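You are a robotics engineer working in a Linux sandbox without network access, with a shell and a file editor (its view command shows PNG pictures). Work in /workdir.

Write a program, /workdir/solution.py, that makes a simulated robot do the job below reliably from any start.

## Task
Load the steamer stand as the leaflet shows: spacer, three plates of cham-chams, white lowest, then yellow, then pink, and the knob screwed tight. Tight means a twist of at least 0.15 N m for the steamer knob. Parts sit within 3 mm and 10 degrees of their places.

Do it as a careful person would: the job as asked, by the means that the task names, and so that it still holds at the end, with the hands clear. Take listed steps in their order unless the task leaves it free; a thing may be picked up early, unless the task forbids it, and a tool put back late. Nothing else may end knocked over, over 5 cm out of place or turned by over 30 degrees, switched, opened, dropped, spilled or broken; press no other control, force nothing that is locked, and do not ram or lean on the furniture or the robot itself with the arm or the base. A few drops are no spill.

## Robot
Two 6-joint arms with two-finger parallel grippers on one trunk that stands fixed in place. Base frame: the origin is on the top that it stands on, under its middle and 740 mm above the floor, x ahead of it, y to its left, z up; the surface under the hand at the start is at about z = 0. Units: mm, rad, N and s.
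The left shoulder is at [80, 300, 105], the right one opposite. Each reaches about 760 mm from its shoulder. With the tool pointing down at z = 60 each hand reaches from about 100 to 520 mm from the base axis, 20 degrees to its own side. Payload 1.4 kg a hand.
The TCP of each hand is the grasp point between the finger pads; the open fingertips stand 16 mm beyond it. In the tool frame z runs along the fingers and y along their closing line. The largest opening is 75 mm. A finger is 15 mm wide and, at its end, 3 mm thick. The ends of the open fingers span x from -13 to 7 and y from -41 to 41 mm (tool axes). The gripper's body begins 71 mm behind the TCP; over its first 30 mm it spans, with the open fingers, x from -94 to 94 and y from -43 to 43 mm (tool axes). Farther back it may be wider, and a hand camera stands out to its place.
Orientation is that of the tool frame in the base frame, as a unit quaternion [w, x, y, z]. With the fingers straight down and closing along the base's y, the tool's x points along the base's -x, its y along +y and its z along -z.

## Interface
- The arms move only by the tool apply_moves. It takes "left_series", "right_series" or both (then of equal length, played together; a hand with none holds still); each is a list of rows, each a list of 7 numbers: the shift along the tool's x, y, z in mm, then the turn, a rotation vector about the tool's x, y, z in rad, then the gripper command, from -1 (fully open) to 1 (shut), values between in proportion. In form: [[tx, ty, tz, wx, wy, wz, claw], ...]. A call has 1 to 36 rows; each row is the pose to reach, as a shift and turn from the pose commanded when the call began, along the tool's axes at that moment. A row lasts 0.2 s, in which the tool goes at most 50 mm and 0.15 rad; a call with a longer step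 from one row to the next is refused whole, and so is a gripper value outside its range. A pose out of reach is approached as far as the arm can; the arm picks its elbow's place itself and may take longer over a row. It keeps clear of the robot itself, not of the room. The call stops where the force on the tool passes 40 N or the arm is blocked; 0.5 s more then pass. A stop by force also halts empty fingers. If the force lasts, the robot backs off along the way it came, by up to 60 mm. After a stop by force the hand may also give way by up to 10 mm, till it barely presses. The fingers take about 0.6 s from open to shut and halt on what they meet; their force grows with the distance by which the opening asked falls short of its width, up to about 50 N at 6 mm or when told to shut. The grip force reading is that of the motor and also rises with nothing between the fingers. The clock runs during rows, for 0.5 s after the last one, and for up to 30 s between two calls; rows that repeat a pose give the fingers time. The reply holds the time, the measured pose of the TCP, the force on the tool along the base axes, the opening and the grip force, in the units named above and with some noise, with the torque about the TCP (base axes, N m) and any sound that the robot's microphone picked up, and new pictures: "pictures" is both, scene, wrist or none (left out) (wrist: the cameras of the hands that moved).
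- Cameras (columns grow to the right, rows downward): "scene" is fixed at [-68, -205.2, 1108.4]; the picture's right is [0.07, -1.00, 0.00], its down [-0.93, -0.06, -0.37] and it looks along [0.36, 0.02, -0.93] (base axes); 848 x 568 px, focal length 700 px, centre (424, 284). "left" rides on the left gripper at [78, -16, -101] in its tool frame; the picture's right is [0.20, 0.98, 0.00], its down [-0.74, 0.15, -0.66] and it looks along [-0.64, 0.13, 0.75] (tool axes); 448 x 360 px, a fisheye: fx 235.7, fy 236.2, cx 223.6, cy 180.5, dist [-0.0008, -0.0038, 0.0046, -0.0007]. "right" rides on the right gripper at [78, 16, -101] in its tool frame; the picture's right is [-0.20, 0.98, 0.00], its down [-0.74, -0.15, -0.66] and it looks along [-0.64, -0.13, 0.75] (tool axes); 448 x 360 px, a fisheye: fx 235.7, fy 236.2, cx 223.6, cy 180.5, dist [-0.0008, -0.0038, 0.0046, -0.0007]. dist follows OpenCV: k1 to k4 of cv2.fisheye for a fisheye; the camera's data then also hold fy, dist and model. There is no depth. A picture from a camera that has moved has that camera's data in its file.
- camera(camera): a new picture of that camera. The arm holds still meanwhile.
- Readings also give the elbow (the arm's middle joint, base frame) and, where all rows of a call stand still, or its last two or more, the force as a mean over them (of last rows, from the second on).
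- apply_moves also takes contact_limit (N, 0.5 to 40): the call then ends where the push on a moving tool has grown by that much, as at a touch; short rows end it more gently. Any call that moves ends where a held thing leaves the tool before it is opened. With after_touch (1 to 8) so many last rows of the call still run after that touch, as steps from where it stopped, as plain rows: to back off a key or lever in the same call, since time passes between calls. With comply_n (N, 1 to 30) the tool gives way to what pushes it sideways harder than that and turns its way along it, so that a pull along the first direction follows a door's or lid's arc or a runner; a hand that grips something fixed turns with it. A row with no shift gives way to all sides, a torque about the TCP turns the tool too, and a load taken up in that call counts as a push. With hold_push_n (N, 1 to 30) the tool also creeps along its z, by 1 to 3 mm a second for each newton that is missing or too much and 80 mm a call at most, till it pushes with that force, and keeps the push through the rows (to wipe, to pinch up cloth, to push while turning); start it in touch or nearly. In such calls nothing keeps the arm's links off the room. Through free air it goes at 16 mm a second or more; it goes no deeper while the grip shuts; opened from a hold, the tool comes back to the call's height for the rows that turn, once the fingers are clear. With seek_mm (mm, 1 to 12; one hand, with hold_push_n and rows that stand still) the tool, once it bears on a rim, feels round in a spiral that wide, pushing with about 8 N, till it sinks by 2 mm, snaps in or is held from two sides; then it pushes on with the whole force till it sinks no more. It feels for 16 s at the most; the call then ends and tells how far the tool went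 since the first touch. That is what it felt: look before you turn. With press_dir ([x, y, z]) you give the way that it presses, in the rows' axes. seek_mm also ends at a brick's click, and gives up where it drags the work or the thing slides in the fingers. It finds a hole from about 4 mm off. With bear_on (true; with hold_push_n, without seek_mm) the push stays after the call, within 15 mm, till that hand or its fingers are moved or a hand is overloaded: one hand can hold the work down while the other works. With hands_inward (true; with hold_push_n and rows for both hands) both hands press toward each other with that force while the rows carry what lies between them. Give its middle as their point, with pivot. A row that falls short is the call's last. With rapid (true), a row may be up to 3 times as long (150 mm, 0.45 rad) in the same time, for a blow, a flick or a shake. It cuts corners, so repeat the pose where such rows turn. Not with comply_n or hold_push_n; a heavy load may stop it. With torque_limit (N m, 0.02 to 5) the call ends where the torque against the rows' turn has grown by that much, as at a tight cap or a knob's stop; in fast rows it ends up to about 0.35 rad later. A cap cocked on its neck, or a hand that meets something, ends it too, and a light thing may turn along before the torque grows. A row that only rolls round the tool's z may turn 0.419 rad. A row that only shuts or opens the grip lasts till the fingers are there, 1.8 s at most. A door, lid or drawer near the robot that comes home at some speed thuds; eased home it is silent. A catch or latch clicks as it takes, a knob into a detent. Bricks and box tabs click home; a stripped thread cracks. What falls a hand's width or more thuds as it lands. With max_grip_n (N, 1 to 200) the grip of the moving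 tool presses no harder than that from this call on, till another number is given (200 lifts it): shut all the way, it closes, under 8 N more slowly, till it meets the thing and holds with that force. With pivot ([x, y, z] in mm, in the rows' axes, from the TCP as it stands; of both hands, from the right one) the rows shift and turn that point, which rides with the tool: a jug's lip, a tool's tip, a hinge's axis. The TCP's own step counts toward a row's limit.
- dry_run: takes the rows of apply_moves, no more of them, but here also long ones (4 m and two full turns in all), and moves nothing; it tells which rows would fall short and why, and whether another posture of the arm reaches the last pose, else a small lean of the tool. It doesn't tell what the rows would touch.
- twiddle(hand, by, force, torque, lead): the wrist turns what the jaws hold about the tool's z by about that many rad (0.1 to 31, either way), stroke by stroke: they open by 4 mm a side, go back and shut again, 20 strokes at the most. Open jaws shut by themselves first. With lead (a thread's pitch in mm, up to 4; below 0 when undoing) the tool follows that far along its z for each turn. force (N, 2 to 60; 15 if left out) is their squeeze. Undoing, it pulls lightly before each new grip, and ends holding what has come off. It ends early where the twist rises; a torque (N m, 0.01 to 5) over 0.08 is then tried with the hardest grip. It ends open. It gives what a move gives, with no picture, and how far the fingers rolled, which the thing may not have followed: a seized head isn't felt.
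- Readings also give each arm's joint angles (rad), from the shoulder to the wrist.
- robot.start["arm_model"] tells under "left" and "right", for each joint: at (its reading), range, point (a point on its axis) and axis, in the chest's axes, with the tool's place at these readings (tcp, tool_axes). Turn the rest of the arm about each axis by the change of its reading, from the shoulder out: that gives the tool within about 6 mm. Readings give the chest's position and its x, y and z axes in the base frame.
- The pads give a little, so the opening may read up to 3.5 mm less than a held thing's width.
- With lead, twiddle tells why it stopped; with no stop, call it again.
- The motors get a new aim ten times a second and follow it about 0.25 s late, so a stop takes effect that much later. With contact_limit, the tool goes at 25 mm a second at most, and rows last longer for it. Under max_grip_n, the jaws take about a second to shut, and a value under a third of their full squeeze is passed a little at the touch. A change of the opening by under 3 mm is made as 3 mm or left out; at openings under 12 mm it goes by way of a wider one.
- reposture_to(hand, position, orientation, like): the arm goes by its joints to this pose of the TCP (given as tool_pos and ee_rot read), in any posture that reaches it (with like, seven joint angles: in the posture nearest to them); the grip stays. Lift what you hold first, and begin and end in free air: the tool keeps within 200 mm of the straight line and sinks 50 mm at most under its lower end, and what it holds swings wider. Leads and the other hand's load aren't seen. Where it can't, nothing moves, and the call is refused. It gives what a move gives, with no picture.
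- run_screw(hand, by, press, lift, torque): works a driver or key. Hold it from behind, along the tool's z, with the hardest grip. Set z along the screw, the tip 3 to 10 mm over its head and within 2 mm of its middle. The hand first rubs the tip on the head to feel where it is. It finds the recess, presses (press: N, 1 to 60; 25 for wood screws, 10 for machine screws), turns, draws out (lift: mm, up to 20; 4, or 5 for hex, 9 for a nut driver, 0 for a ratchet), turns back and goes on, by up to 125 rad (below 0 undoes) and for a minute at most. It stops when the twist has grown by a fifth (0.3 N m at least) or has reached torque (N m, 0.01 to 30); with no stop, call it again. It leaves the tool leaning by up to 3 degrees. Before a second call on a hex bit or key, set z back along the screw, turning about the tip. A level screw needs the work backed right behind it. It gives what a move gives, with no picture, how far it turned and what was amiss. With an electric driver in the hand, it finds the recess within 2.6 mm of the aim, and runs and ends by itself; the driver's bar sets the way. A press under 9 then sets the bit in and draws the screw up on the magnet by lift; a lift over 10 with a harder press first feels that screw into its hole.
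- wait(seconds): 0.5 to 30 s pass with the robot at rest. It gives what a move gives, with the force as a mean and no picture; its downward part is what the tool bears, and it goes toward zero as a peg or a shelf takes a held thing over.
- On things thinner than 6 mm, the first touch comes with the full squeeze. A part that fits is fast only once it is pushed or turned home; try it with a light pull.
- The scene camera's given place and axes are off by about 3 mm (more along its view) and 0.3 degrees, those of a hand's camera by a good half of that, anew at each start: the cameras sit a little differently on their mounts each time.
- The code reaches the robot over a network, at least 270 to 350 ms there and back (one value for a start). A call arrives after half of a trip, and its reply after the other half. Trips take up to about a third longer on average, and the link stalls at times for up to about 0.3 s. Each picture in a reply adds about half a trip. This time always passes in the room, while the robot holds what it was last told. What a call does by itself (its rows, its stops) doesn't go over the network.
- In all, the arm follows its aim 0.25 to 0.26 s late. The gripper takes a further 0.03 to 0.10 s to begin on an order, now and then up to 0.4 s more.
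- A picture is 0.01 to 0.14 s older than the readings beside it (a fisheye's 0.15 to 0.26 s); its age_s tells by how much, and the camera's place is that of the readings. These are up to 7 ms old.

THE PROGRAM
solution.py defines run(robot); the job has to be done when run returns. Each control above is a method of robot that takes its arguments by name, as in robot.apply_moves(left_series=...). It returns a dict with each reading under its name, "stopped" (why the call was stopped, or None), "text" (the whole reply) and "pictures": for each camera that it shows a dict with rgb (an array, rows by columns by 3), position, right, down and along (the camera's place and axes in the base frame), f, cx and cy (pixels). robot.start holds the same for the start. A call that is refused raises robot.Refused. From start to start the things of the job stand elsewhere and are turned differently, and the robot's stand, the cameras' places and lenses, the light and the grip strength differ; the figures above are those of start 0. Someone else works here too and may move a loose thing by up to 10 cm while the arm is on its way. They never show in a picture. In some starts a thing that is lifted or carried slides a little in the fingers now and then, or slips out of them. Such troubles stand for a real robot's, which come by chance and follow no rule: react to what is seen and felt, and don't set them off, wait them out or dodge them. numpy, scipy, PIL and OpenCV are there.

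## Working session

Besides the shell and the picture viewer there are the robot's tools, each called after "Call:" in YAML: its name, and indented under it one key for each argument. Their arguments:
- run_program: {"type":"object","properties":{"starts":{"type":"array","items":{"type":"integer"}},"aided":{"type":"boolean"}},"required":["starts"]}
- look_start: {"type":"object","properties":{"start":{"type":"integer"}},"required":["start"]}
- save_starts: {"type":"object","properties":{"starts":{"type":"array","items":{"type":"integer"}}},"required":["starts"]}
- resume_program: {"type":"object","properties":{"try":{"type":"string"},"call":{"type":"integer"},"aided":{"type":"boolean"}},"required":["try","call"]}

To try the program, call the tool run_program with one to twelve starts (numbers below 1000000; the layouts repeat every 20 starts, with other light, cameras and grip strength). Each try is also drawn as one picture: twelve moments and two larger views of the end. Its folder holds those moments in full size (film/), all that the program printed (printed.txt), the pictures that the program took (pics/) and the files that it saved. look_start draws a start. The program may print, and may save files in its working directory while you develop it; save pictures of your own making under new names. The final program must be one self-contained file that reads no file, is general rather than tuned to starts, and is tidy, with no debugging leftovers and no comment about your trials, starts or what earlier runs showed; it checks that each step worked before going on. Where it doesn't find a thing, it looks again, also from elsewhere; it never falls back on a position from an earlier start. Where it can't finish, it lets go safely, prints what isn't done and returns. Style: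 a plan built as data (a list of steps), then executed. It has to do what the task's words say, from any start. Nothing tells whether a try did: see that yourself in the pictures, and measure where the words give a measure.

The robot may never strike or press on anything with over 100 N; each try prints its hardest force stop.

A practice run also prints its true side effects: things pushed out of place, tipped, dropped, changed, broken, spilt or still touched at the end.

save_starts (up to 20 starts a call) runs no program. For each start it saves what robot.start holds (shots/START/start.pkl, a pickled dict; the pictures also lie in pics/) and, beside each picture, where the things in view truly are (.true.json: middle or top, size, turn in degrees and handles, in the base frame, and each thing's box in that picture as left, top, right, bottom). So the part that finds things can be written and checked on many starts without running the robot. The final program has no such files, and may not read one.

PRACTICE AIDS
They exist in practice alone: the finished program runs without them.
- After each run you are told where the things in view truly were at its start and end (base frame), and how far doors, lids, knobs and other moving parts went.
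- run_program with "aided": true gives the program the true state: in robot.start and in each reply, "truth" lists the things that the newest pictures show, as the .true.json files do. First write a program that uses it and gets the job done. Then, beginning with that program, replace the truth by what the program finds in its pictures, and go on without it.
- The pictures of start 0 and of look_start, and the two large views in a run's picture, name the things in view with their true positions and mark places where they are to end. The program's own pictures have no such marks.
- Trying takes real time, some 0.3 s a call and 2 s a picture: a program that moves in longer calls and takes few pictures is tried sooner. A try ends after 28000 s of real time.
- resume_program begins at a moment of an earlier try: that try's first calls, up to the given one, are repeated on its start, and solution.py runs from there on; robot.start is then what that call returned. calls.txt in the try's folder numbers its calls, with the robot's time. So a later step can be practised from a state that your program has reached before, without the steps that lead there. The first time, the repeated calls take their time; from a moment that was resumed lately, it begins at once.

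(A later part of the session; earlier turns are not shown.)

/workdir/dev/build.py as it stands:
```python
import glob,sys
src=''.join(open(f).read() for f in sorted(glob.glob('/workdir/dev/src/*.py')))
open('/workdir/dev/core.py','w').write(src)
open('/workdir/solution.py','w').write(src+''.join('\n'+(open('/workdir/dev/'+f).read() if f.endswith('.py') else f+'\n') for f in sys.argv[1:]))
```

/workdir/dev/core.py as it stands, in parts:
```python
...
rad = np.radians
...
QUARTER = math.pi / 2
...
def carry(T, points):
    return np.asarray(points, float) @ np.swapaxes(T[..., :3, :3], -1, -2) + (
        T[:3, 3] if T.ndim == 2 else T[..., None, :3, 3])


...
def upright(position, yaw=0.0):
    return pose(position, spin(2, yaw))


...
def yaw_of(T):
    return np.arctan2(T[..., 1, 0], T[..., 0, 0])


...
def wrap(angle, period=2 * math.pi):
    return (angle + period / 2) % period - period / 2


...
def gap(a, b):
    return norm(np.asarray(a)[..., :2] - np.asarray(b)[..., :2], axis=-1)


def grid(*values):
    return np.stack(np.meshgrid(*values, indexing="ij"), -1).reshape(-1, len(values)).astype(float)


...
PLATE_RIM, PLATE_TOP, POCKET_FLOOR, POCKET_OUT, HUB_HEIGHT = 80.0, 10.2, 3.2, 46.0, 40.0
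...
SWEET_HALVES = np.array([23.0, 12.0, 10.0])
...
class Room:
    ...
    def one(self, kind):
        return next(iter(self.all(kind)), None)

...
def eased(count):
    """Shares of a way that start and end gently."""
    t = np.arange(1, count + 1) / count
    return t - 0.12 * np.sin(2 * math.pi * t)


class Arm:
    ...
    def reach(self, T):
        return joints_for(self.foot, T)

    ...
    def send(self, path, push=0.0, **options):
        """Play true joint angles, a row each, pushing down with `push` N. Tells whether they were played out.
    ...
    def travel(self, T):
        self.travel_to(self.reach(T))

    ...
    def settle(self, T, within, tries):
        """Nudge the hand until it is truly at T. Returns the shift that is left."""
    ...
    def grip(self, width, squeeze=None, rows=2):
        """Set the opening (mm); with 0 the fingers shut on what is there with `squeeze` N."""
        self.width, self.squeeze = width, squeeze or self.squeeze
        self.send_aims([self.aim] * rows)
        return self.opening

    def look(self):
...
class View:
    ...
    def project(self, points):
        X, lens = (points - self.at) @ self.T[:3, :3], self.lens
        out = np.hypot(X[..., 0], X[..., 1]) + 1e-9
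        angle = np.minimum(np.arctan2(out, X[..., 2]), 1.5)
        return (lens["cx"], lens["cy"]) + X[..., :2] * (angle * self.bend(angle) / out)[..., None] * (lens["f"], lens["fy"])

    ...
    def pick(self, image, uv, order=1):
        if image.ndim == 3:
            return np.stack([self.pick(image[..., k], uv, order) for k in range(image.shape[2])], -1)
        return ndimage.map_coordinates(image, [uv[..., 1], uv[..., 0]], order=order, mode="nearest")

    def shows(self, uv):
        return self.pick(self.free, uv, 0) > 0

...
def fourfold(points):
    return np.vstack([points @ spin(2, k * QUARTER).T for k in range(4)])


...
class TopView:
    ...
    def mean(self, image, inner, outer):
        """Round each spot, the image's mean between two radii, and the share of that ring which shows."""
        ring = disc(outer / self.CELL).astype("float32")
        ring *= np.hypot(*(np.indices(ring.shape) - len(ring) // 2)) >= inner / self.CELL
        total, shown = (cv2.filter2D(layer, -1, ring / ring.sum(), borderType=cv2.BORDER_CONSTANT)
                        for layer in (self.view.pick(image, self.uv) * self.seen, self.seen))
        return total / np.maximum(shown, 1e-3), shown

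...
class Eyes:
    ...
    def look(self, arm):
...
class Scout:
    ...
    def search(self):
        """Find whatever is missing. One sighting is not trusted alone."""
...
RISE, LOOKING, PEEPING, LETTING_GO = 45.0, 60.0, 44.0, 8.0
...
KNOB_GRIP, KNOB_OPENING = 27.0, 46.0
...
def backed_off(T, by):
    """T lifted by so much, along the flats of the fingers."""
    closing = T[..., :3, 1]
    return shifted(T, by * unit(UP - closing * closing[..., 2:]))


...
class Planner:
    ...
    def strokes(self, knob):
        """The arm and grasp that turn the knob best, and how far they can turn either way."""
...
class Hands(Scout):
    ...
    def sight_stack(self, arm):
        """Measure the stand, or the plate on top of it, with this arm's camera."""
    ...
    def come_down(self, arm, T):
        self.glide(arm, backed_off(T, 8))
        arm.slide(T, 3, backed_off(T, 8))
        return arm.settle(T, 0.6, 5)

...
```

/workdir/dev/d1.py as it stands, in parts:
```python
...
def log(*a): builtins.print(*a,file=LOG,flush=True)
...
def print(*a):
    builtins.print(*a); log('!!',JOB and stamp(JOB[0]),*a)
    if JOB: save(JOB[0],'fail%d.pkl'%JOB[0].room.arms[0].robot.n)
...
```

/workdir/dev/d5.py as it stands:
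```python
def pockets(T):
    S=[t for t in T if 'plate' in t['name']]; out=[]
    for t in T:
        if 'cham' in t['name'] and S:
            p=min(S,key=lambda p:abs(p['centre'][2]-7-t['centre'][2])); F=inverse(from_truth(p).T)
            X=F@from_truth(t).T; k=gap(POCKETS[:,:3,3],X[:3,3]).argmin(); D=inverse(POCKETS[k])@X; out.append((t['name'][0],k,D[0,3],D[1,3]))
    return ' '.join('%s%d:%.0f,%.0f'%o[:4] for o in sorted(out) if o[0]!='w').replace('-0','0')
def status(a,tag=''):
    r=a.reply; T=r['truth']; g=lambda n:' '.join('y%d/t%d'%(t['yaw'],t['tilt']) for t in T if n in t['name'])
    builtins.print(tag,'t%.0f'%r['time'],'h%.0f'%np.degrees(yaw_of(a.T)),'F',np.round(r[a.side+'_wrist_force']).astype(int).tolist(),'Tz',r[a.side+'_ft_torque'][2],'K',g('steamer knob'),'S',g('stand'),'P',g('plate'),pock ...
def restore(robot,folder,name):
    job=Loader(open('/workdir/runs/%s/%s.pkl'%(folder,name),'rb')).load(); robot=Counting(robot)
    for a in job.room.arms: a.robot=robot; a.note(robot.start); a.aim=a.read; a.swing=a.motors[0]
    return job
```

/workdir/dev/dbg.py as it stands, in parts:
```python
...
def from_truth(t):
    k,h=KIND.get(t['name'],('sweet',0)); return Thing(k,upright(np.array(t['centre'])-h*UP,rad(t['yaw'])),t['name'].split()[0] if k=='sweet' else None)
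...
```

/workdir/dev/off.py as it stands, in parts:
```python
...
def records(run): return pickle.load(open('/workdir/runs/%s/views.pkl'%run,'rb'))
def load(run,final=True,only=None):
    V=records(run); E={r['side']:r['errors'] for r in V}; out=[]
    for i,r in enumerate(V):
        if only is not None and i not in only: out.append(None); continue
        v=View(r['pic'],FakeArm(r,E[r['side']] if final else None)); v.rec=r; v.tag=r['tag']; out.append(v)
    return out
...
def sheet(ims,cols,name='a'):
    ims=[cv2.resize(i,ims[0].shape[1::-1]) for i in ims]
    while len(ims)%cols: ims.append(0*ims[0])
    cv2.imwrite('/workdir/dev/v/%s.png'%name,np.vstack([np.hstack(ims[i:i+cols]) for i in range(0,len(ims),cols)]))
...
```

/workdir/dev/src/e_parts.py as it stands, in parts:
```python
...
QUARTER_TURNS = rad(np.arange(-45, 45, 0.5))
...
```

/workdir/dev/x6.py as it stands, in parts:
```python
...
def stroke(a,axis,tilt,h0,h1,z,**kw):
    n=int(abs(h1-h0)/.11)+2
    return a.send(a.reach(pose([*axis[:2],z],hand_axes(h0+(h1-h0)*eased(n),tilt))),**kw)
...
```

Call:
resume_program:
  try: "041_start88"
  call: 728
  aided: true

```text
start 88: the program ran to its end; ended at 1722 s after 16 calls; force stops 0; side effects: none; picture: runs/045_start88/film.png
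truly, at the start (base frame, mm): steamer stand middle [359.0, 75.0, 84.0], turned -81.0 degrees; spacer sleeve middle [191.0, 132.0, 12.0], turned -96.0 degrees; steamer plate middle [239.0, 287.0, 20.0], turned 33.0 degrees; white cham-cham middle [482.0, 99.0, 10.0], turned 113.0 degrees; white cham-cham middle [385.0, -119.0, 22.0], turned -66.0 degrees; white cham-cham middle [331.0, -50.0, 12.0], turned -175.0 degrees; steamer plate middle [407.0, 499.0, 20.0], turned 3.0 degrees; yellow cham-cham middle [142.0, 1.0, 10.0], turned -24.0 degrees; yellow cham-cham middle [234.0, -148.0, 22.0], turned -21.0 degrees; yellow cham-cham middle [302.0, -294.0, 22.0], turned 178.0 degrees; yellow cham-cham middle [385.0, -44.0, 10.0], turned 86.0 degrees; steamer plate middle [610.0, 232.0, 20.0], turned -90.0 degrees; pink cham-cham middle [247.0, -343.0, 10.0], turned 5.0 degrees; pink cham-cham middle [459.0, -319.0, 10.0], turned 54.0 degrees; pink cham-cham middle [423.0, 244.0, 10.0], turned 61.0 degrees; pink cham-cham middle [243.0, 70.0, 10.0], turned 82.0 degrees
truly, at the end (base frame, mm): steamer stand middle [359.0, 74.0, 84.0], turned -80.0 degrees; steamer plate middle [359.0, 74.0, 55.0], turned 10.0 degrees; white cham-cham middle [366.0, 30.0, 50.0], turned -79.0 degrees; white cham-cham middle [314.0, 67.0, 48.0], turned -169.0 degrees; steamer plate middle [359.0, 74.0, 95.0], turned 10.0 degrees; yellow cham-cham middle [363.0, 30.0, 89.0], turned -80.0 degrees; yellow cham-cham middle [321.0, 65.0, 88.0], turned 10.0 degrees; steamer plate middle [359.0, 74.0, 135.0], turned -80.0 degrees; pink cham-cham middle [306.0, 69.0, 128.0], turned 10.0 degrees; pink cham-cham middle [371.0, 26.0, 129.0], turned 100.0 degrees; pink cham-cham middle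 [347.0, 125.0, 128.0], turned 100.0 degrees; pink cham-cham middle [412.0, 79.0, 128.0], turned 10.0 degrees; steamer knob middle [359.0, 74.0, 171.0], turned -66.0 degrees; dough board middle [319.0, -182.0, 6.0], turned -95.0 degrees; steamer leaflet middle [634.0, -172.0, 133.0], turned -92.0 degrees; pot lid middle [208.0, -465.0, 10.0], turned 90.0 degrees
there t1695 h119 F [-2, -1, 12] Tz 0.24 K y-66/t0 S y-80/t0 P y10/t2 y10/t2 y-80/t1 p0:-2,-2 p1:1,0 p2:0,0 p3:1,-1 y2:1,0 y3:1,-1 
push 14 t1698 h119 F [0, -1, 12] Tz 0.13 K y-66/t0 S y-80/t0 P y10/t2 y10/t1 y-80/t1 p0:2,4 p1:7,-4 p2:4,3 p3:7,-4 y2:-6,2 y3:-2,-4 
push 14 t1701 h118 F [0, -1, 12] Tz 0.12 K y-66/t0 S y-80/t0 P y10/t2 y10/t1 y-80/t1 p0:2,4 p1:7,-4 p2:5,3 p3:7,-4 y2:-6,2 y3:-2,-4 
push 7 t1704 h118 F [0, -1, 7] Tz 0.13 K y-66/t0 S y-80/t0 P y10/t2 y10/t1 y-80/t1 p0:3,3 p1:7,-4 p2:5,3 p3:7,-4 y2:-7,2 y3:-2,-4 
push 7 t1706 h118 F [-2, -1, 4] Tz 0.09 K y-66/t0 S y-80/t0 P y10/t2 y10/t1 y-80/t1 p0:3,3 p1:7,-4 p2:6,3 p3:7,-4 y2:-7,2 y3:-2,-4 
push 3 t1709 h118 F [-1, 0, 2] Tz 0.01 K y-66/t0 S y-80/t0 P y10/t2 y10/t1 y-80/t1 p0:3,3 p1:7,-4 p2:6,3 p3:7,-4 y2:-7,2 y3:-2,-4 
push 3 t1712 h118 F [-1, -1, 0] Tz 0.05 K y-66/t0 S y-80/t0 P y10/t2 y10/t1 y-80/t1 p0:3,3 p1:7,-4 p2:6,3 p3:7,-4 y2:-7,2 y3:-2,-4 
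push 0 t1715 h118 F [1, -1, 0] Tz 0.01 K y-66/t0 S y-80/t0 P y10/t2 y10/t1 y-80/t0 p0:3,3 p1:7,-4 p2:6,3 p3:7,-4 y2:-7,2 y3:-2,-4 
push 0 t1718 h118 F [0, -1, 0] Tz 0.03 K y-66/t0 S y-80/t0 P y10/t2 y10/t2 y-80/t0 p0:3,3 p1:7,-4 p2:6,3 p3:7,-4 y2:-7,2 y3:-2,-4 
open t1719 h118 F [0, 0, -1] Tz 0.05 K y-66/t0 S y-80/t0 P y10/t2 y10/t1 y-80/t0 p0:3,3 p1:7,-4 p2:6,3 p3:7,-4 y2:-7,2 y3:-2,-4 
open t1722 h118 F [-1, 0, -2] Tz 0.05 K y-66/t0 S y-80/t0 P y10/t2 y10/t1 y-80/t0 p0:3,3 p1:7,-4 p2:6,3 p3:7,-4 y2:-7,2 y3:-2,-4
```

```bash
cd /workdir/dev; cat >> d5.py <<'E'
def tilts(a,tag=''):
    r=a.reply; T=r['truth']; S=[t for t in T if 'stand' in t['name']][0]
    builtins.print(tag,'t%.0f'%r['time'],'S%d'%S['yaw'],' '.join('%s%+d/%d'%(t['name'].split()[-1][0],wrap(t['yaw']-S['yaw'],90 if 'knob' not in t['name'] else 360),t['tilt']) for t in T if any(w in t['name'] for w in('plate','sleeve','steamer knob')) and gap(t['centre'],S['centre'])<10),'STOP'*bool(r['stopped']))
E
cat > x5.py <<'E'
def run(robot):
    job=restore(robot,'041_start88','state10'); knob=job.room.one('knob')
    arm,grasp,low,high=job.planner.strokes(knob); yaw=yaw_of(grasp); job.sight_stack(arm); arm.width=KNOB_OPENING
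    at=lambda turn: upright(knob.at,turn)@grasp
    def twist(end, push, **limit):
            start = wrap(yaw_of(arm.T) - yaw)
            turns = np.r_[[start] * 3, start + (end - start) * eased(2 + int(abs(end - start) / 0.09)), [end] * 3]
            ramp = np.minimum(np.arange(1, len(turns) + 1), np.arange(len(turns))[::-1]) / 3
            return arm.send(arm.reach(at(turns)), push * np.minimum(ramp, 1), **limit)
    tilts(arm,'begin'); arm.travel(backed_off(at(high), RISE)); job.come_down(arm, at(high)); arm.look(); tilts(arm,'down')
    arm.robot.wait(seconds=20); arm.grip(KNOB_OPENING); tilts(arm,'waited')
    for force,push in PROTO:
        arm.grip(0,force,4); tilts(arm,'grip %g'%force); arm.grip(0,force,20); tilts(arm,'  held'); twist(low,push); tilts(arm,'  twist'); arm.grip(KNOB_OPENING,200,3); twist(high,0); arm.settle(at(high),.8,2); tilts(arm,'  back')
E
python3 build.py dbg.py d1.py d5.py x5.py "PROTO=[(5,0),(5,0),(5,0),(15,3),(50,3)]"
```

```text
(no output)
```

Call:
resume_program:
  try: "041_start88"
  call: 578
  aided: true

```text
start 88: the program ran to its end; ended at 1401 s after 38 calls; force stops 0; side effects: none; picture: runs/046_start88/film.png
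truly, at the start (base frame, mm): steamer stand middle [359.0, 75.0, 84.0], turned -81.0 degrees; spacer sleeve middle [191.0, 132.0, 12.0], turned -96.0 degrees; steamer plate middle [239.0, 287.0, 20.0], turned 33.0 degrees; white cham-cham middle [482.0, 99.0, 10.0], turned 113.0 degrees; white cham-cham middle [385.0, -119.0, 22.0], turned -66.0 degrees; white cham-cham middle [331.0, -50.0, 12.0], turned -175.0 degrees; steamer plate middle [407.0, 499.0, 20.0], turned 3.0 degrees; yellow cham-cham middle [142.0, 1.0, 10.0], turned -24.0 degrees; yellow cham-cham middle [234.0, -148.0, 22.0], turned -21.0 degrees; yellow cham-cham middle [302.0, -294.0, 22.0], turned 178.0 degrees; yellow cham-cham middle [385.0, -44.0, 10.0], turned 86.0 degrees; steamer plate middle [610.0, 232.0, 20.0], turned -90.0 degrees; pink cham-cham middle [247.0, -343.0, 10.0], turned 5.0 degrees; pink cham-cham middle [459.0, -319.0, 10.0], turned 54.0 degrees; pink cham-cham middle [423.0, 244.0, 10.0], turned 61.0 degrees; pink cham-cham middle [243.0, 70.0, 10.0], turned 82.0 degrees
truly, at the end (base frame, mm): steamer stand middle [359.0, 75.0, 84.0], turned -81.0 degrees; steamer plate middle [359.0, 75.0, 55.0], turned 9.0 degrees; white cham-cham middle [365.0, 30.0, 49.0], turned -79.0 degrees; white cham-cham middle [313.0, 68.0, 48.0], turned -169.0 degrees; steamer plate middle [359.0, 75.0, 95.0], turned 9.0 degrees; yellow cham-cham middle [365.0, 30.0, 89.0], turned -80.0 degrees; yellow cham-cham middle [313.0, 67.0, 88.0], turned 9.0 degrees; steamer plate middle [359.0, 76.0, 135.0], turned -81.0 degrees; pink cham-cham middle [314.0, 68.0, 128.0], turned 9.0 degrees; pink cham-cham middle [365.0, 31.0, 129.0], turned 99.0 degrees; pink cham-cham middle [352.0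, 120.0, 127.0], turned 99.0 degrees; pink cham-cham middle [405.0, 82.0, 128.0], turned 9.0 degrees; steamer knob middle [359.0, 75.0, 176.0], turned 113.0 degrees; dough board middle [319.0, -182.0, 6.0], turned -95.0 degrees; steamer leaflet middle [634.0, -172.0, 133.0], turned -92.0 degrees; pot lid middle [208.0, -465.0, 10.0], turned 90.0 degrees
begin t1251 S-81 s-5/2 p-5/1 p-5/0 p-6/0 
down t1262 S-81 s-5/2 p-5/1 p-5/0 p-6/0 
waited t1284 S-81 s-5/2 p-5/1 p-5/0 p-6/0 
grip 5 t1287 S-81 s-4/2 p-5/1 p-5/1 p-5/0 
  held t1292 S-81 s-3/2 p-4/1 p-4/1 p-4/1 
  twist t1299 S-81 s-2/2 p-3/1 p-3/1 p-3/1 
  back t1307 S-81 s-2/2 p-2/1 p-3/1 p-3/1 
grip 5 t1310 S-81 s-2/3 p-2/1 p-2/1 p-3/1 
  held t1315 S-81 s-1/3 p-1/1 p-2/1 p-2/1 
  twist t1322 S-81 s-1/3 p+0/1 p+0/1 p-1/1 
  back t1332 S-81 s+0/3 p+0/1 p+0/1 p-1/1 
grip 5 t1335 S-81 s+0/3 p+0/1 p+0/1 p-1/1 
  held t1340 S-81 s+0/3 p+0/1 p+0/1 p+0/1 
  twist t1347 S-81 s+0/3 p+0/1 p+0/1 p+0/1 
  back t1355 S-81 s+0/3 p+0/1 p+0/1 p+0/1 
grip 15 t1358 S-81 s+0/3 p+0/1 p+0/1 p+0/1 
  held t1363 S-81 s+0/3 p+0/1 p+0/1 p+0/1 
  twist t1370 S-81 s+0/3 p+0/1 p+0/1 p+0/1 
  back t1378 S-81 s+0/3 p+0/1 p+0/1 p+0/1 
grip 50 t1380 S-81 s+0/3 p+0/1 p+0/1 p+0/1 
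  held t1385 S-81 s+0/3 p+0/1 p+0/1 p+0/1 
  twist t1392 S-81 s+0/3 p+0/2 p+0/1 p+0/1 
  back t1401 S-81 s+0/3 p+0/2 p+0/1 p+0/1
```

```bash
cd /workdir/dev; cat > t103.py <<'E'
exec(open('off.py').read())
import re
for run in sys.argv[1:]:
    L=open('../runs/%s/log.txt'%run).read().split('== 10')[-1]; V=records(run)
    lo,hi=map(float,re.search(r'strokes \w+ tilt \d+ \[\s*(\S+)\s+(\S+)\]',L).groups())
    rows=re.findall(r'v(\d+) knob (\S+)',L); out=[]; y0=None
    for i,k in rows[-4:]:
        S=[t for t in V[int(i)]['truth'] if 'stand' in t['name']][0]; y0=S['yaw'] if y0 is None else y0
        out.append('%s:%+d'%(k,wrap(S['yaw']-y0,360)))
    K=[]
    for i,r in enumerate(V):
        T=r['truth'] or []; k=[t for t in T if t['name']=='steamer knob']; S=[t for t in T if 'stand' in t['name']]
        if k and S and k[0]['centre'][2]>160: K.append((i,int(k[0]['centre'][2]),int(wrap(k[0]['yaw']-S[0]['yaw'],360))))
    print(run[-2:],hi-lo,len(rows),out,K[:2],K[-2:])
E
python3 t103.py 041_start{88,99,81,80,87,92,96} 038_start{69,70,71,73,74,75,77,78}
```

```text
88 110.0 24 ['155.2:+0', '155.0:-1', '155.0:-96', '155.0:+161'] [(107, 219, 42), (108, 184, -32)] [(132, 172, 94), (133, 171, 0)]
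99 110.0 21 ['155.6:+0', '155.3:+0', '155.0:+1', '155.0:-76'] [] []
81 110.0 22 ['155.3:+0', '155.1:+0', '155.0:-8', '155.0:-61'] [] []
80 110.0 21 ['155.6:+0', '155.4:+1', '155.1:+1', '155.0:-36'] [] []
87 83.0 29 ['155.3:+0', '155.1:+1', '155.0:+0', '155.0:-11'] [] []
92 110.0 23 ['155.3:+0', '155.1:+0', '155.0:-3', '155.0:-30'] [] []
96 110.0 20 ['155.8:+0', '155.5:+0', '155.2:+0', '155.0:-10'] [] []
69 110.0 21 ['155.6:+0', '155.4:+0', '155.1:+0', '155.0:-9'] [] []
70 110.0 23 ['155.1:+0', '155.0:-3', '155.0:-94', '155.0:-152'] [] []
71 110.0 22 ['155.5:+0', '155.3:+0', '155.1:+0', '155.0:-25'] [] []
73 110.0 22 ['155.5:+0', '155.3:+0', '155.1:+0', '155.0:-12'] [] []
74 110.0 21 ['155.6:+0', '155.3:+0', '155.1:+0', '155.0:-31'] [] []
75 110.0 21 ['155.5:+0', '155.2:+0', '155.1:+0', '155.0:-23'] [] []
77 93.0 25 ['155.6:+0', '155.5:+0', '155.3:+0', '155.0:+3'] [] []
78 110.0 22 ['155.3:+0', '155.1:+0', '155.0:+0', '155.0:-31'] [] []
```

```bash
cd /workdir/dev; sed -n '/^== 10/,$p' ../runs/038_start77/log.txt | cut -c1-150 | tail -n 9; cat src/e_parts.py | sed -n 1,140p
```

```text
   v129 knob 155.6 stand [ 186.2 -141.7    0.1] y-10.8 hand [ 185.7 -142.2  182.3] True TRUE [ 187. -143.  115.] y-95 t2
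   [617] stopped in row 7 (left hand): the torque grew by the amount asked; the commanded pose is now the measured one
   v130 knob 155.5 stand [ 186.2 -141.7    0.1] y-10.8 hand [ 186.5 -142.5  182.8] True TRUE [ 187. -143.  115.] y-95 t2
   [626] stopped in row 14 (left hand): the torque grew by the amount asked; the commanded pose is now the measured one
   v131 knob 155.3 stand [ 186.2 -141.7    0.1] y-10.8 hand [ 186.1 -141.2  181.6] True TRUE [ 187. -143.  115.] y-95 t2
   [633] stopped in row 16 (left hand): the torque grew by the amount asked; the commanded pose is now the measured one
   v132 knob 155.0 stand [ 184.6 -144.1   -0. ] y-1.3 hand [ 186.1 -141.6  181.5] True TRUE [ 185. -145.  115.] y-93 t1
== 11 [639 v133 t1626] take the hands away
== end [640 v133 t1632] cpu 67


# ---------------------------------------------------------------- each kind of thing in a picture

DOTS = fourfold(grid(45.85 + 7.98 * np.arange(-2, 3), (-4.5, 4.5), [POCKET_FLOOR]))
WALLS = fourfold(grid((44, 50, 56, 62), (-16.5, -13.5, -10.5, 10.5, 13.5, 16.5), [7]))
BASE_FACE = (58.1, 8.0)
QUARTER_TURNS = rad(np.arange(-45, 45, 0.5))


def square(half, height, count, share):
    """Points along the middle `share` of a square's sides, and the way out from each."""
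    return (fourfold(grid([half], np.linspace(-half, half, count) * share, [height])),
            fourfold(np.tile([1.0, 0, 0], (count, 1))))


def seek_disc(view, T, radius, height, doubt):
    """T shifted by up to `doubt` so that a disc lies on something that stands out from the green table."""
    steps = np.arange(-doubt, doubt + 1, 3)
    shifts = grid(steps, steps, np.arange(-2, 3) * doubt / 5)
    X, outward = circle(radius, height, 60)
    X, outward = carry(T, X), outward @ T[:3, :3].T
    normal = view.across(X, np.cross(T[:3, 2], outward), outward)[1]
    uv = view.project(X + shifts[:, None])
    seen = view.shows(uv)
    step = np.clip(view.pick(view.green, uv + 2.5 * normal) - view.pick(view.green, uv - 2.5 * normal), -0.15, 0.15)
    return shifted(T, shifts[((step * seen).sum(1) / (seen.sum(1) + 10)).argmax()])


def disc_edge(view, T, radius, height, width):
    image, least = (view.logs[..., 2], 0.03) if width > 3 else (view.soft[..., 2], 2)
    return level_edge(view, T, circle(radius, height, 120), image, width, -1, least, 1)


def bore_edge(view, T, height, width):
    return level_edge(view, T, square(BORE_HALF, height, 5, 0.6), view.soft[..., 1], width, 1, 6)


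def plate_rim(view, T, width):
    return {"rim": disc_edge(view, T, PLATE_RIM, PLATE_TOP, max(width, 2.5))}


def plate_features(view, T, width):
    found, depth = view.spots(view.project(carry(T, DOTS)), min(width, 2))
    keep = depth > 0.008
    dots = np.repeat(DOTS[keep], 2, 0), np.tile(np.eye(2), (keep.sum(), 1)), np.repeat(found[keep], 2, 0), 0
    return plate_rim(view, T, width) | {"dots": dots}


def plate_turned(view, T):
    """T turned so that the pockets' walls fall on edges and the steam holes on specks, and how well the walls show."""
    turns = T @ upright((0, 0, 0), QUARTER_TURNS)
    uv = view.project(carry(turns, WALLS))
    walls = (view.pick(view.rough, uv) * view.shows(uv)).sum(1) / (view.shows(uv).sum(1) + 1) + 0.01
    contrast = walls / np.roll(walls, len(walls) // 2)
    uv = view.project(carry(turns, DOTS))[:, None] + grid(*[range(-3, 4)] * 2)[:, None]
    holes = (np.clip(view.pick(view.specks, uv), -0.05, 0.04) * view.shows(uv)).mean(2).max(1)
    best = (holes + 0.03 * walls / walls.max()).argmax()
    return turns[best], contrast[best]


def fit_plate(view, guess, stray):
    """The fit tells the plate's turn only where its pockets show, and exactly only where its steam holes do.
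    A wide search may end on the rim of a plate below, so a narrow one is made as well."""
    sought = seek_disc(view, guess, PLATE_RIM, PLATE_TOP, stray[0]) if stray[0] > 5 else guess
    rim = max((Fit(T, plate_rim, view, widths, guess, np.r_[stray[:5], 0.01])
               for T, widths in ((sought, (9, 5, 2.5)), (guess, (4, 2.5, 2.5)))), key=lambda fit: fit.score)
    if rim.met["rim"] < 30:
        return None
    rim.T, contrast = plate_turned(view, rim.T)
    fit = Fit(rim.T, plate_features, view, (2, 1.5, 1.25), guess, np.r_[stray[:5], 1])
    uv = view.project(carry(fit.T, DOTS))
    depth = (view.pick(view.specks, uv) * view.shows(uv)).sum() / (view.shows(uv).sum() + 1)
    if fit.met["rim"] < 30 or fit.met["dots"] < 16 or depth < 0.035:
        fit = rim.turn_within(0.08 if contrast > 1.8 else 10)
    fit.plain = (contrast > 2.3 and fit.met["rim"] >= 85) or (depth > 0.05 and fit.met["rim"] >= 50)
    return fit


def rod_line(view, T, width):
    """Features for the rod's axis above the spacer: where three of its edges show best, however it is turned."""
    side = np.cross(T[:3, 2], unit((view.at - T[:3, 3]) * (1, 1, 0)))
    share, offsets = np.linspace(0, 1, 36), np.arange(-width - 7, width + 7.01, 0.125)
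    X = np.interp(share, (0, 1), (SPACER_SEAT + SPACER_HEIGHT + 9, ROD_TOP - 3))[:, None] * UP
    uv = view.project(carry(T, X)[:, None] + offsets[:, None] * side)
    seen = view.shows(uv).all(1)
    strip = ndimage.uniform_filter1d(view.pick(view.logs, uv), 3, axis=0)
    slope = norm(np.gradient(ndimage.gaussian_filter1d(strip, 2, axis=1), axis=1), axis=2) * 8
    slope = np.sqrt(slope + 0.01) * seen[:, None]
    ends = grid(*[np.arange(-width, width + 0.01, 0.25)] * 2)
    shifts = ends[:, :1] * (1 - share) + ends[:, 1:] * share
    index = np.round((shifts + width) * 8).astype(int)[..., None] + np.arange(113)
    profile = slope[np.arange(len(X))[:, None], index].mean(1)
    corners = np.round(56 + 44 * np.sin(QUARTER_TURNS[::4, None] + (-QUARTER, 0, QUARTER))).astype(int)
    apart = np.minimum(np.abs(corners[:, 1:2] - corners[:, ::2]).min(1) / 16, 1)
    left, middle, right = np.moveaxis(profile[:, corners], -1, 0)
    best = (left + right + 0.7 * apart * (middle - np.median(profile[:, 32:81], axis=1)[:, None])).max(1).argmax()
    keep = np.flatnonzero(seen & (seen.mean() > 0.5) & (np.abs(ends[best]).max() < width))[::3]
    uv, normal = view.across(carry(T, X[keep]) + shifts[best, keep, None] * side, T[:3, 2], side)
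    return X[keep], normal, uv, 0


def stand_base(view, T, width):
    return {"rim": disc_edge(view, T, *BASE_FACE, width)}


def stand_features(view, T, width):
    return stand_base(view, T, 2.5) | {"rod": rod_line(view, T, width)}


def fit_stand(view, guess, stray):
    """The stand without plates."""
    stray = np.r_[stray[:5], 0.01]
    rim = Fit(seek_disc(view, guess, *BASE_FACE, stray[0]), stand_base, view, (7, 4, 2.5), guess, stray, swell=0.5)
    if rim.met["rim"] < 45:
        return None
    fit = Fit(rim.T, stand_features, view, (np.clip(round(100 * stray[3]), 2, 5), 2), guess, stray, swell=0.5)
    rod = view.project(carry(fit.T, np.outer(np.linspace(50, ROD_TOP, 20), UP)))
    fit.plain = fit.met["rim"] >= 75 and fit.met["rod"] >= 6 and view.pick(view.table, rod)[view.shows(rod)].mean() < 0.6
    return fit.turn_within(10) if fit.met["rim"] >= 45 else None


def sideways(view, T, doubt, step):
    """Shifts of up to `doubt` across the line of sight."""
    steps = step * np.arange(-(doubt // step), doubt // step + 1)
    return grid(steps, steps) @ np.linalg.svd((T[:3, 3] - view.at)[None])[2][1:]


def spacer_features(view, T, width):
    top = level_edge(view, T, circle(SLEEVE_RADIUS, SPACER_HEIGHT, 28), view.soft, width, 0, 4, 1)
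    return {"top": top, "bore": bore_edge(view, T, SPACER_HEIGHT, width),
            "side": silhouette(view, T, CLOUDS["spacer"], 24, view.logs, width, 0.04)}


def fit_spacer(view, guess, stray):
    """First the black square of its bore is sought, at every turn."""
    shifts = sideways(view, guess, min(1.5 * stray[:3].max(), 12), 0.7)
    tries = shifted(guess @ upright((0, 0, 0), QUARTER_TURNS[::20, None]), shifts).reshape(-1, 4, 4)
    inner, outer = (view.pick(view.logs[..., 1], view.project(carry(tries, square(half, SPACER_HEIGHT, 4, share)[0])))
                    for half, share in ((2.8, 0.9), (5.8, 0.75)))
```

```bash
cd /workdir/dev; cat src/d_view.py
```

```text
# ---------------------------------------------------------------- pictures

FINGER = np.array([(8, -1, 17), (-8, -1, 17), (8, 4, 17), (9, 7, -5), (9, 30, -50), (9, 0, -55),
                   (-90, 1, -48), (-90, 30, -48)], float)


def blur(image, sigma):
    return cv2.GaussianBlur(image, (0, 0), sigma)


class View:
    """A picture from a hand's camera, and where it was taken from."""

    def __init__(self, picture, arm):
        self.lens, self.arm, self.state = picture, arm, arm.state
        self.rgb = picture["rgb"].astype("float32")
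        self.soft = blur(self.rgb, 0.6)
        self.logs = np.log(self.soft + 10)
        smooth = np.log(blur(self.rgb, 1.0) + 6)
        self.green = smooth[..., 1] - np.maximum(smooth[..., 0], (smooth[..., 0] + smooth[..., 2]) / 2)
        self.tints = np.dstack([self.logs[..., 1], 2 * self.green])
        self.warm = np.where(self.soft[..., 0] < 248, self.logs @ np.float32([3, -1, -2]), -1.2)
        bright = np.log(self.rgb.mean(2) + 8)
        self.specks = blur(bright, 1.8) - blur(bright, 0.8)
        self.rough = np.hypot(*np.gradient(blur(bright, 0.8)))
        self.seen = {}
        self.update()
        self.free = self.past_the_robot(arm.opening)
        greens = self.green[(self.free > 0) & (self.green > 0.22)]
        self.table = np.clip((self.green - 0.42 * (np.median(greens) if greens.size else 0.4)) / 0.1 + 0.5, 0, 1)

    def update(self):
        """Take up the newest calibration."""
        self.tool = chain(self.arm.foot, self.arm.joints(*self.state)[0])[0]
        self.T = self.tool @ self.arm.eye
        self.at = self.T[:3, 3]

    def place(self, thing):
        """Where this picture showed the thing; None if it didn't."""
        return self.T @ self.seen[thing] if thing in self.seen else None

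    def past_the_robot(self, opening):
        """A mask of the pixels in which no part of the robot stands."""
        rows, columns = np.indices(self.green.shape)
        free = (np.hypot(columns - self.lens["cx"], rows - self.lens["cy"]) < 245).astype("uint8")
        parts = [(FINGER + (0, opening / 2, 0)) * (1, sign, 1) for sign in (1, -1)]
        parts.append(grid((-90, 9), (-opening / 2 - 32, opening / 2 + 32), (-46, -140)))
        share = np.linspace(0, 1, 8)[:, None, None, None]
        for part in parts:
            self.hide(free, carry(self.tool, (part[:, None] * share + part * (1 - share)).reshape(-1, 3)))
        for foot in (*FOOT.values(), np.zeros(3)):
            self.hide(free, turned((42, 0), (42, 70), (42, 140)) + foot * (1, 1, 0))
        return cv2.erode(free, np.ones((5, 5), "uint8"), borderValue=0)

    def hide(self, mask, points):
        ahead = unit(points - self.at) @ self.T[:3, 2] > 0.1
        if ahead.sum() > 2:
            cv2.fillConvexPoly(mask, cv2.convexHull(np.round(self.project(points[ahead])).astype("int32")), 0)

    def without(self, things, before=None):
        """The same view with the things masked out, or only those parts that may hide the point `before`."""
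        view = copy.copy(self)
        view.free = self.free.copy()
        for part in (part for thing in things for part in thing.parts()):
            middle = part.mean(0)
            if before is None or part[:, 2].min() > before[2] or (
                    part[:, 2].max() > before[2] and gap(middle, self.at) < gap(before, self.at)):
                self.hide(view.free, part + 1.5 * unit(part - middle))
        return view

    def unmasked(self):
        view = copy.copy(self)
        view.free = np.ones_like(self.free)
        return view

    def bend(self, angle):
        k, square = self.lens["dist"], angle**2
        return 1 + square * (k[0] + square * (k[1] + square * (k[2] + square * k[3])))

    def project(self, points):
        X, lens = (points - self.at) @ self.T[:3, :3], self.lens
        out = np.hypot(X[..., 0], X[..., 1]) + 1e-9
        angle = np.minimum(np.arctan2(out, X[..., 2]), 1.5)
        return (lens["cx"], lens["cy"]) + X[..., :2] * (angle * self.bend(angle) / out)[..., None] * (lens["f"], lens["fy"])

    def rays(self, uv):
        lens = self.lens
        offset = (uv - (lens["cx"], lens["cy"])) / (lens["f"], lens["fy"])
        angle = norm(offset, axis=-1, keepdims=True)
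        angle = angle / self.bend(angle)
        return np.concatenate([unit(offset) * np.sin(angle), np.cos(angle)], -1) @ self.T[:3, :3].T

    def on_level(self, uv, height):
        rays = self.rays(uv)
        return self.at + rays * (height - self.at[2]) / np.minimum(rays[..., 2:], -1e-3)

    def pick(self, image, uv, order=1):
        if image.ndim == 3:
            return np.stack([self.pick(image[..., k], uv, order) for k in range(image.shape[2])], -1)
        return ndimage.map_coordinates(image, [uv[..., 1], uv[..., 0]], order=order, mode="nearest")

    def shows(self, uv):
        return self.pick(self.free, uv, 0) > 0

    def overhead(self, points, steepest=25):
        """The pixels of points on the table, and which of them show from at least that many degrees above."""
        uv = self.project(points)
        return uv, self.shows(uv) & (unit(self.at - points)[..., 2] > math.sin(rad(steepest)))

    def across(self, points, along, outward):
        """The pixels of points on a contour, and its normals in the picture."""
        uv = self.project(points)
        normal = unit((self.project(points + 0.1 * along) - uv)[:, ::-1] * (1, -1))
        return uv, normal * np.sign(((self.project(points + 0.1 * outward) - uv) * normal).sum(1))[:, None]

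    def edges(self, image, uv, normal, width, sign):
        """The steepest rise (sign 1), fall (-1) or change of colour (0) within `width` px along each normal."""
        steps = np.arange(-width - 1, width + 1.1, 0.5)
        profile = self.pick(image, uv[:, None] + normal[:, None] * steps[:, None])
        slope = profile[:, 3:-1] - profile[:, 1:-3]
        slope = sign * slope if sign else (slope * unit(profile[:, -1:] - profile[:, :1])).sum(2)
        best, row = slope[:, 1:-1].argmax(1) + 1, np.arange(len(uv))
        a, b, c = (slope[row, best + k] for k in (-1, 0, 1))
        found = uv + normal * (steps[best + 2] + 0.25 * np.clip((a - c) / np.minimum(a - 2 * b + c, -1e-9), -2, 2))[:, None]
        return found, b * ((b >= a) & (b >= c) & self.shows(found))

    def spots(self, uv, width):
        """The darkest speck within `width` px of each pixel."""
        steps = np.arange(-width, width + 0.01, 0.125)
        around = grid(steps, steps)
        depth = self.pick(self.specks, uv[:, None] + around, 3)
        best = around[depth.argmax(1)]
        return uv + best, depth.max(1) * (np.abs(best).max(1) < width - 0.1) * self.shows(uv)


class Fit:
    """A pose fitted to features, each a point of the thing that should lie on a line in the picture."""

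    def __init__(self, T, features, view, widths, guess, stray, swell=0.3, noise=0.5):
        """features(view, T, width) gives named groups of (points, normals, pixels, 1 on an outline else 0).
        The fit starts at T. `stray` is how far the guess may be off, `swell` how far outlines may (px)."""
        firmness, swell = np.diag(np.r_[stray, swell]**-2.0), 0.0
        for width in widths:
            groups = features(view, T, width)
            X, normal, uv = (np.concatenate([group[k] for group in groups.values()]) for k in range(3))
            names = np.concatenate([[name] * len(group[0]) for name, group in groups.items()])
            outer = np.concatenate([[group[3]] * len(group[0]) for group in groups.values()])
            for _ in range(4):
                near = nudged(T, np.eye(7, 6, -1) * 1e-4)
                misses = ((view.project(carry(near, X)) - uv) * normal).sum(-1)
                miss, J = misses[0] + swell * outer, np.c_[(misses[1:] - misses[0]).T * 1e4, outer]
                weight = 1 / (1 + (miss / max(0.5, width / 4))**2) / noise**2
                spread = np.linalg.inv(J.T @ (weight[:, None] * J) + firmness)
                step = -spread @ (J.T @ (weight * miss) + firmness @ np.r_[off_guess(T, guess), swell])
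                T, swell = nudged(T, step[:6]), swell + step[6]
        self.T, self.at, self.spread, self.plain = T, T[:3, 3], spread[:6, :6], False
        self.score = np.exp(-2 * miss**2).sum() - swell**2 * firmness[6, 6]
        self.met = {name: int((np.abs(miss[np.flatnonzero(names.astype(str) == name)]) < 0.8).sum()) for name in groups}

    def turn_within(self, angle):
        self.spread[5, 5] = angle**2
        return self


def off_guess(T, guess):
    """The shift and lean of T from the guess; its turn about its own axis is left to the features."""
    return np.r_[T[:3, 3] - guess[:3, 3], np.cross(guess[:3, 2], T[:3, 2])]


def fourfold(points):
    return np.vstack([points @ spin(2, k * QUARTER).T for k in range(4)])


def level_edge(view, T, shape, image, width, sign, least, outline=0):
    """Features on an edge that runs level in the thing's own frame."""
    X, outward = shape
    uv, normal = view.across(carry(T, X), np.cross(UP, outward) @ T[:3, :3].T, outward @ T[:3, :3].T)
    found, strength = view.edges(image, uv, normal, width, sign)
    keep = strength > least
    return X[keep], normal[keep], found[keep], outline


def silhouette(view, T, cloud, count, image, width, least):
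    """Features on the outline of a convex cloud."""
    X, uv, normal = outline(view, T, cloud, count)
    found, strength = view.edges(image, uv, normal, width, 0)
    keep = strength > least
    return X[keep], normal[keep], found[keep], 1


def loose(shift, height, lean, yaw=10.0):
    return np.array([shift, shift, height, lean, lean, yaw])


def outline(view, T, cloud, count):
    """Points on the silhouette of a convex cloud: in its own frame, as pixels, and the normals there."""
    uv = view.project(carry(T, cloud))
    ring = cv2.convexHull(uv.astype("float32"), returnPoints=False)[:, 0]
    ring = np.r_[ring, ring[0]]
    sides = np.diff(uv[ring], axis=0)
    run = np.r_[0, np.cumsum(norm(sides, axis=1))]
    at = (np.arange(count) + 0.5) * run[-1] / count
    X = np.column_stack([np.interp(at, run, values) for values in cloud[ring].T])
    return X, view.project(carry(T, X)), unit(sides[np.searchsorted(run, at) - 1, ::-1] * (1, -1))
```

```bash
cd /workdir/dev; cp -r src src_bak9
sed -n 140,235p src/e_parts.py; cat > t104.py <<'E'
exec(open('off.py').read())
SPINES = fourfold(grid(POCKET_OUT + np.arange(-16, 17, 4), (-8, -4, 0, 4, 8), [POCKET_FLOOR + SWEET_HALVES[2]]))
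def sweets_yaw(view, T):
    uv = view.project(carry(upright(T[:3, 3], QUARTER_TURNS), SPINES))
    warmth = (np.clip(view.pick(view.warm, uv), -1, 0.6) * view.shows(uv)).sum(1) / (view.shows(uv).sum(1) + 1)
    return np.angle(warmth @ np.exp(4j * QUARTER_TURNS)) / 4
for run in sys.argv[1:]:
    V=records(run); I=[i for i,r in enumerate(V) if r['tag'].endswith('screw')]; W=load(run,False,I); e=[]
    for n,i in enumerate(I):
        nxt=V[min(i+1,len(V)-1)]; top=max([t for t in nxt['things'] if t[0]=='plate'],key=lambda t:t[2][2,3])[2]
        p=max([t for t in V[i]['truth'] if 'plate' in t['name']],key=lambda t:t['centre'][2])
        if i==len(V)-1: top=from_truth(p).T
        e.append(np.degrees(wrap(sweets_yaw(W[i],top)-rad(p['yaw']),QUARTER)))
    e=np.array(e); print(run[-2:],'bias %.1f'%e.mean(),'max step %.1f'%np.abs(np.diff(e)).max(),np.diff(e)[-4:].round(1))
E
python3 t104.py 041_start{88,99,81,80,87,92,96} 038_start{69,70,71,73,74,75,77,78}
```

```text
                    for half, share in ((2.8, 0.9), (5.8, 0.75)))
    T = tries[(np.quantile(outer, 0.3, axis=1) - inner.mean(1)).argmax()]
    fit = Fit(T, spacer_features, view, (2, 1.5, 1.5), guess, np.r_[stray[:5], 0.3])
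    fit.plain = fit.met["bore"] >= 17 and fit.met["top"] >= 22
    return fit if fit.met["bore"] >= 10 and fit.met["bore"] + fit.met["top"] >= 22 else None


def knob_features(view, T, width):
    features = {}
    for part, other, count in (("knob", "neck", 40), ("neck", "knob", 24)):
        X, normal, found, _ = silhouette(view, T, CLOUDS[part], count, view.tints, width, 0.03)
        _, uv, outward = outline(view, T, CLOUDS[other], 30)
        keep = ((view.project(carry(T, X))[:, None] - uv) * outward).sum(2).max(1) > 1
        features[part] = X[keep], normal[keep], found[keep], 1
    return features


def fit_knob(view, guess, stray):
    """It is less green than the table, and darker than anything else."""
    fit = fit_outline(view, guess, np.r_[stray[:5], 0.01], "knob", knob_features, [0], [view.table, view.logs[..., 1]])
    inner = np.quantile(view.pick(view.logs[..., 1], scaled_outline(view, fit.T, "knob", 0.8)), 0.25)
    black = inner < tone(view, view.logs[..., 1], fit.T, "knob", 2.2) - 0.5 and tone(view, view.warm, fit.T, "knob", 0.7) < -0.4
    fit.plain = fit.met["knob"] >= 18 and sum(fit.met.values()) >= 25 and black
    return fit.turn_within(10) if fit.met["knob"] + fit.met["neck"] >= 16 else None


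def seek_outline(view, T, kind, doubt, turns, image):
    """T shifted by up to `doubt` and turned so that `image` rises outward all round the thing."""
    shifts, tries = sideways(view, T, doubt, norm(view.at - T[:3, 3]) / 130), []
    for turn in turns:
        turned_T = pose(T[:3, 3], spin(2, turn) @ T[:3, :3])
        X, _, normal = outline(view, turned_T, CLOUDS[kind], 28)
        uv = view.project(carry(turned_T, X) + shifts[:, None])
        step = view.pick(image, uv + 2 * normal) - view.pick(image, uv - 2 * normal)
        score = (np.tanh(step / 0.4) * view.shows(uv)).sum(1)
        tries.append((score.max(), shifted(turned_T, shifts[score.argmax()])))
    return max(tries, key=lambda scored: scored[0])[1]


def fit_outline(view, guess, stray, kind, features, turns, images):
    starts = [guess] + [seek_outline(view, guess, kind, 1.5 * stray[:3].max(), turns, image) for image in images]
    return max((Fit(T, features, view, (3, 2, 1.5), guess, stray) for T in starts), key=lambda fit: fit.score)


def sweet_features(view, T, width):
    return {"outline": silhouette(view, T, CLOUDS["sweet"], 48, view.soft, width, 4)}


def fit_sweet(view, guess, stray):
    """It is redder than the table and the board, and of a warmer hue than the steel."""
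    turns = rad(np.arange(-90, 90, 15) if stray[5] > 0.5 else (-12, 0, 12) if stray[5] > 0.25 else [0])
    fit = fit_outline(view, guess, stray, "sweet", sweet_features, turns, [-view.logs[..., 0], -view.warm])
    fit.share = fit.met["outline"] / max(view.shows(outline(view, fit.T, CLOUDS["sweet"], 48)[1]).sum(), 25)
    red, warm = tone(view, np.dstack([view.logs[..., 0], view.warm]), fit.T, "sweet", 0.6)
    around, table = tone(view, np.dstack([view.logs[..., 0], view.table]), fit.T, "sweet", 1.6)
    fit.plain = fit.met["outline"] >= 35 and red > around + table - 0.35 and (warm > -0.85 or red > 5.5)
    return fit if fit.share >= 0.55 else None


def fit_on_plate(view, guess, stray, plate):
    """Unlike an empty pocket, a cham-cham is smooth, and warmer than the steel round it."""
    fit = fit_sweet(view, guess, stray)
    if not fit or fit.met["outline"] < 24:
        return None
    inner = cv2.fillConvexPoly(0 * view.free, scaled_outline(view, fit.T, "sweet", 0.62).round().astype("int32"), 1) & view.free > 0
    steel = view.pick(view.warm, view.project(carry(plate, circle(PLATE_RIM - 10, PLATE_TOP, 24)[0])))
    smooth = inner.any() and np.quantile(view.specks[inner], 0.99) < 0.055
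    return fit if smooth and np.median(view.warm[inner]) > np.quantile(steel, 0.2) + 0.3 else None


def scaled_outline(view, T, kind, share):
    uv = outline(view, T, CLOUDS[kind], 24)[1]
    return uv.mean(0) + share * (uv - uv.mean(0))


def tone(view, image, T, kind, share):
    """The image's usual value on a ring inside or outside a thing's outline."""
    return np.median(view.pick(image, scaled_outline(view, T, kind, share)), axis=0)


def hue_of(view, T):
    """How yellow and how pink a cham-cham looks."""
    return tone(view, view.logs @ [[0, 1], [1, -2], [-1, 1]], T, "sweet", 0.6)


def colour_of(hues):
    yellow, pink = np.median(hues, axis=0)
    return "yellow" if yellow > 0.14 else "pink" if pink > 0.09 else "white"


FITS = {"plate": fit_plate, "stand": fit_stand, "spacer": fit_spacer, "knob": fit_knob, "sweet": fit_sweet}
88 bias -0.8 max step 1.4 [-0.1  0.9 -0.4 -1.1]
99 bias 2.5 max step 2.4 [ 0.   0.   0.4 -2.4]
81 bias 2.2 max step 3.9 [-0.1  0.   0.4 -3.9]
80 bias 1.4 max step 3.3 [-0.2 -0.9 -0.  -3.3]
87 bias 1.5 max step 1.9 [-0.1 -0.5  0.4  1.9]
92 bias 0.2 max step 3.3 [-0.2  0.2 -0.7 -3.3]
96 bias 2.3 max step 2.5 [ 0.3  0.1  0.5 -2.5]
69 bias 1.9 max step 1.0 [-0.2 -0.1  1.  -0.4]
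70 bias 3.4 max step 5.0 [ 0.2  0.1  0.3 -5. ]
71 bias -0.3 max step 0.9 [-0.1  0.1 -0.2  0.9]
73 bias 2.5 max step 2.7 [ 0.3 -0.8  0.2 -2.7]
74 bias -2.2 max step 1.0 [0.  0.1 0.1 1. ]
75 bias -1.1 max step 0.8 [ 0.1  0.1 -0.6  0.8]
77 bias 0.5 max step 11.5 [ 1.9 -1.5  1.8 -0. ]
78 bias 1.7 max step 4.1 [ 0.4 -0.1 -0.1 -4.1]
```

```bash
cd /workdir/dev; cat >> t104.py <<'E'
    if len(sys.argv)==2:
        print(e.round()); k=np.abs(np.diff(e)).argmax()
        sheet([np.vstack([W[i].lens['rgb'][::-1,::-1,::-1][100:],np.dstack([np.uint8((np.clip(W[i].warm,-1,.6)+1)*150*W[i].free)[::-1,::-1][100:]]*3)]) for i in (I[k],I[k+1],I[-1])],3)
E
python3 t104.py 038_start77
```

```text
77 bias 0.5 max step 11.5 [ 1.9 -1.5  1.8 -0. ]
[ 1. -1. -0.  1.  1.  1. -1. -0.  0.  1. -0.  1.  1.  1.  1.  0. -0. 11. -0. -1. -2.  0. -1.  0.  0.]
```

View /workdir/dev/v/a.png

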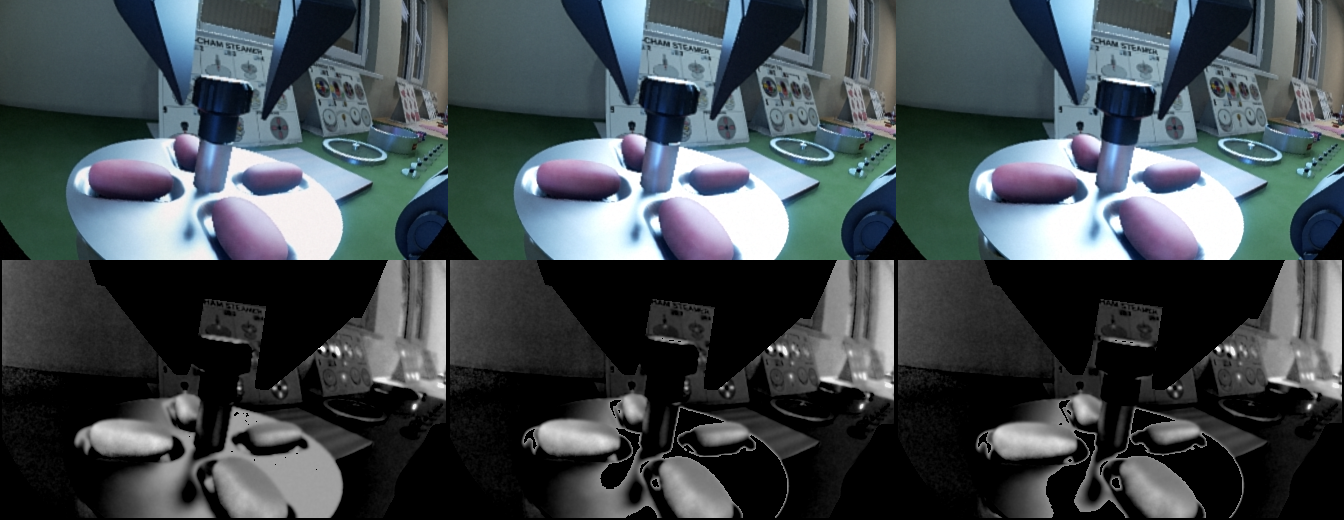

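```bash
cd /workdir/dev; sed -i 's|np.clip(view.pick(view.warm, uv), -1, 0.6)|np.clip(view.pick(view.logs, uv) @ (1, -1, 0), 0.03, 0.25)|' t104.py; python3 t104.py 041_start{88,99,81,80,87,92,96} 038_start{69,70,71,73,74,75,77,78} 036_start6{0,2,3,4,5,6,7,8} 2>&1 | cut -c1-70
```

```text
/workdir/dev/t104.py:14: RuntimeWarning: Mean of empty slice.
  e=np.array(e); print(run[-2:],'bias %.1f'%e.mean(),'max step %.1f'%n
  ret = ret.dtype.type(ret / rcount)
88 bias -2.6 max step 2.2 [-0.2  2.2 -1.2  1.2]
99 bias 1.0 max step 1.5 [ 0.   0.1  0.7 -1.5]
81 bias 1.1 max step 1.7 [ 0.  -0.1 -0.1 -1.7]
80 bias 0.8 max step 1.0 [-0.1 -0.7 -0.1 -1. ]
87 bias 0.3 max step 1.4 [-0.1 -0.5  0.5  1.4]
92 bias -0.2 max step 1.8 [-0.1  0.2 -0.2 -1.8]
96 bias 0.8 max step 1.8 [ 0.2  0.2  0.5 -1.8]
69 bias 1.7 max step 0.9 [-0.3 -0.   0.9 -0.4]
70 bias 1.0 max step 1.3 [ 0.2 -0.4 -0.1 -1.3]
71 bias 0.4 max step 0.5 [-0.   0.  -0.3 -0.3]
73 bias 1.1 max step 0.8 [ 0.1 -0.7  0.2 -0.4]
74 bias -4.6 max step 2.6 [-0.1 -0.1  0.1  2.6]
75 bias 0.1 max step 0.9 [ 0.1 -0.1 -0.3 -0. ]
77 bias -0.7 max step 0.9 [ 0.4 -0.2  0.4  0.8]
78 bias 0.6 max step 1.7 [ 0.5 -0.2 -0.1 -1.7]
Traceback (most recent call last):
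  File "/workdir/dev/t104.py", line 14, in <module>
    e=np.array(e); print(run[-2:],'bias %.1f'%e.mean(),'max step %.1f'
                                                                      
ValueError: zero-size array to reduction operation maximum which has n
```

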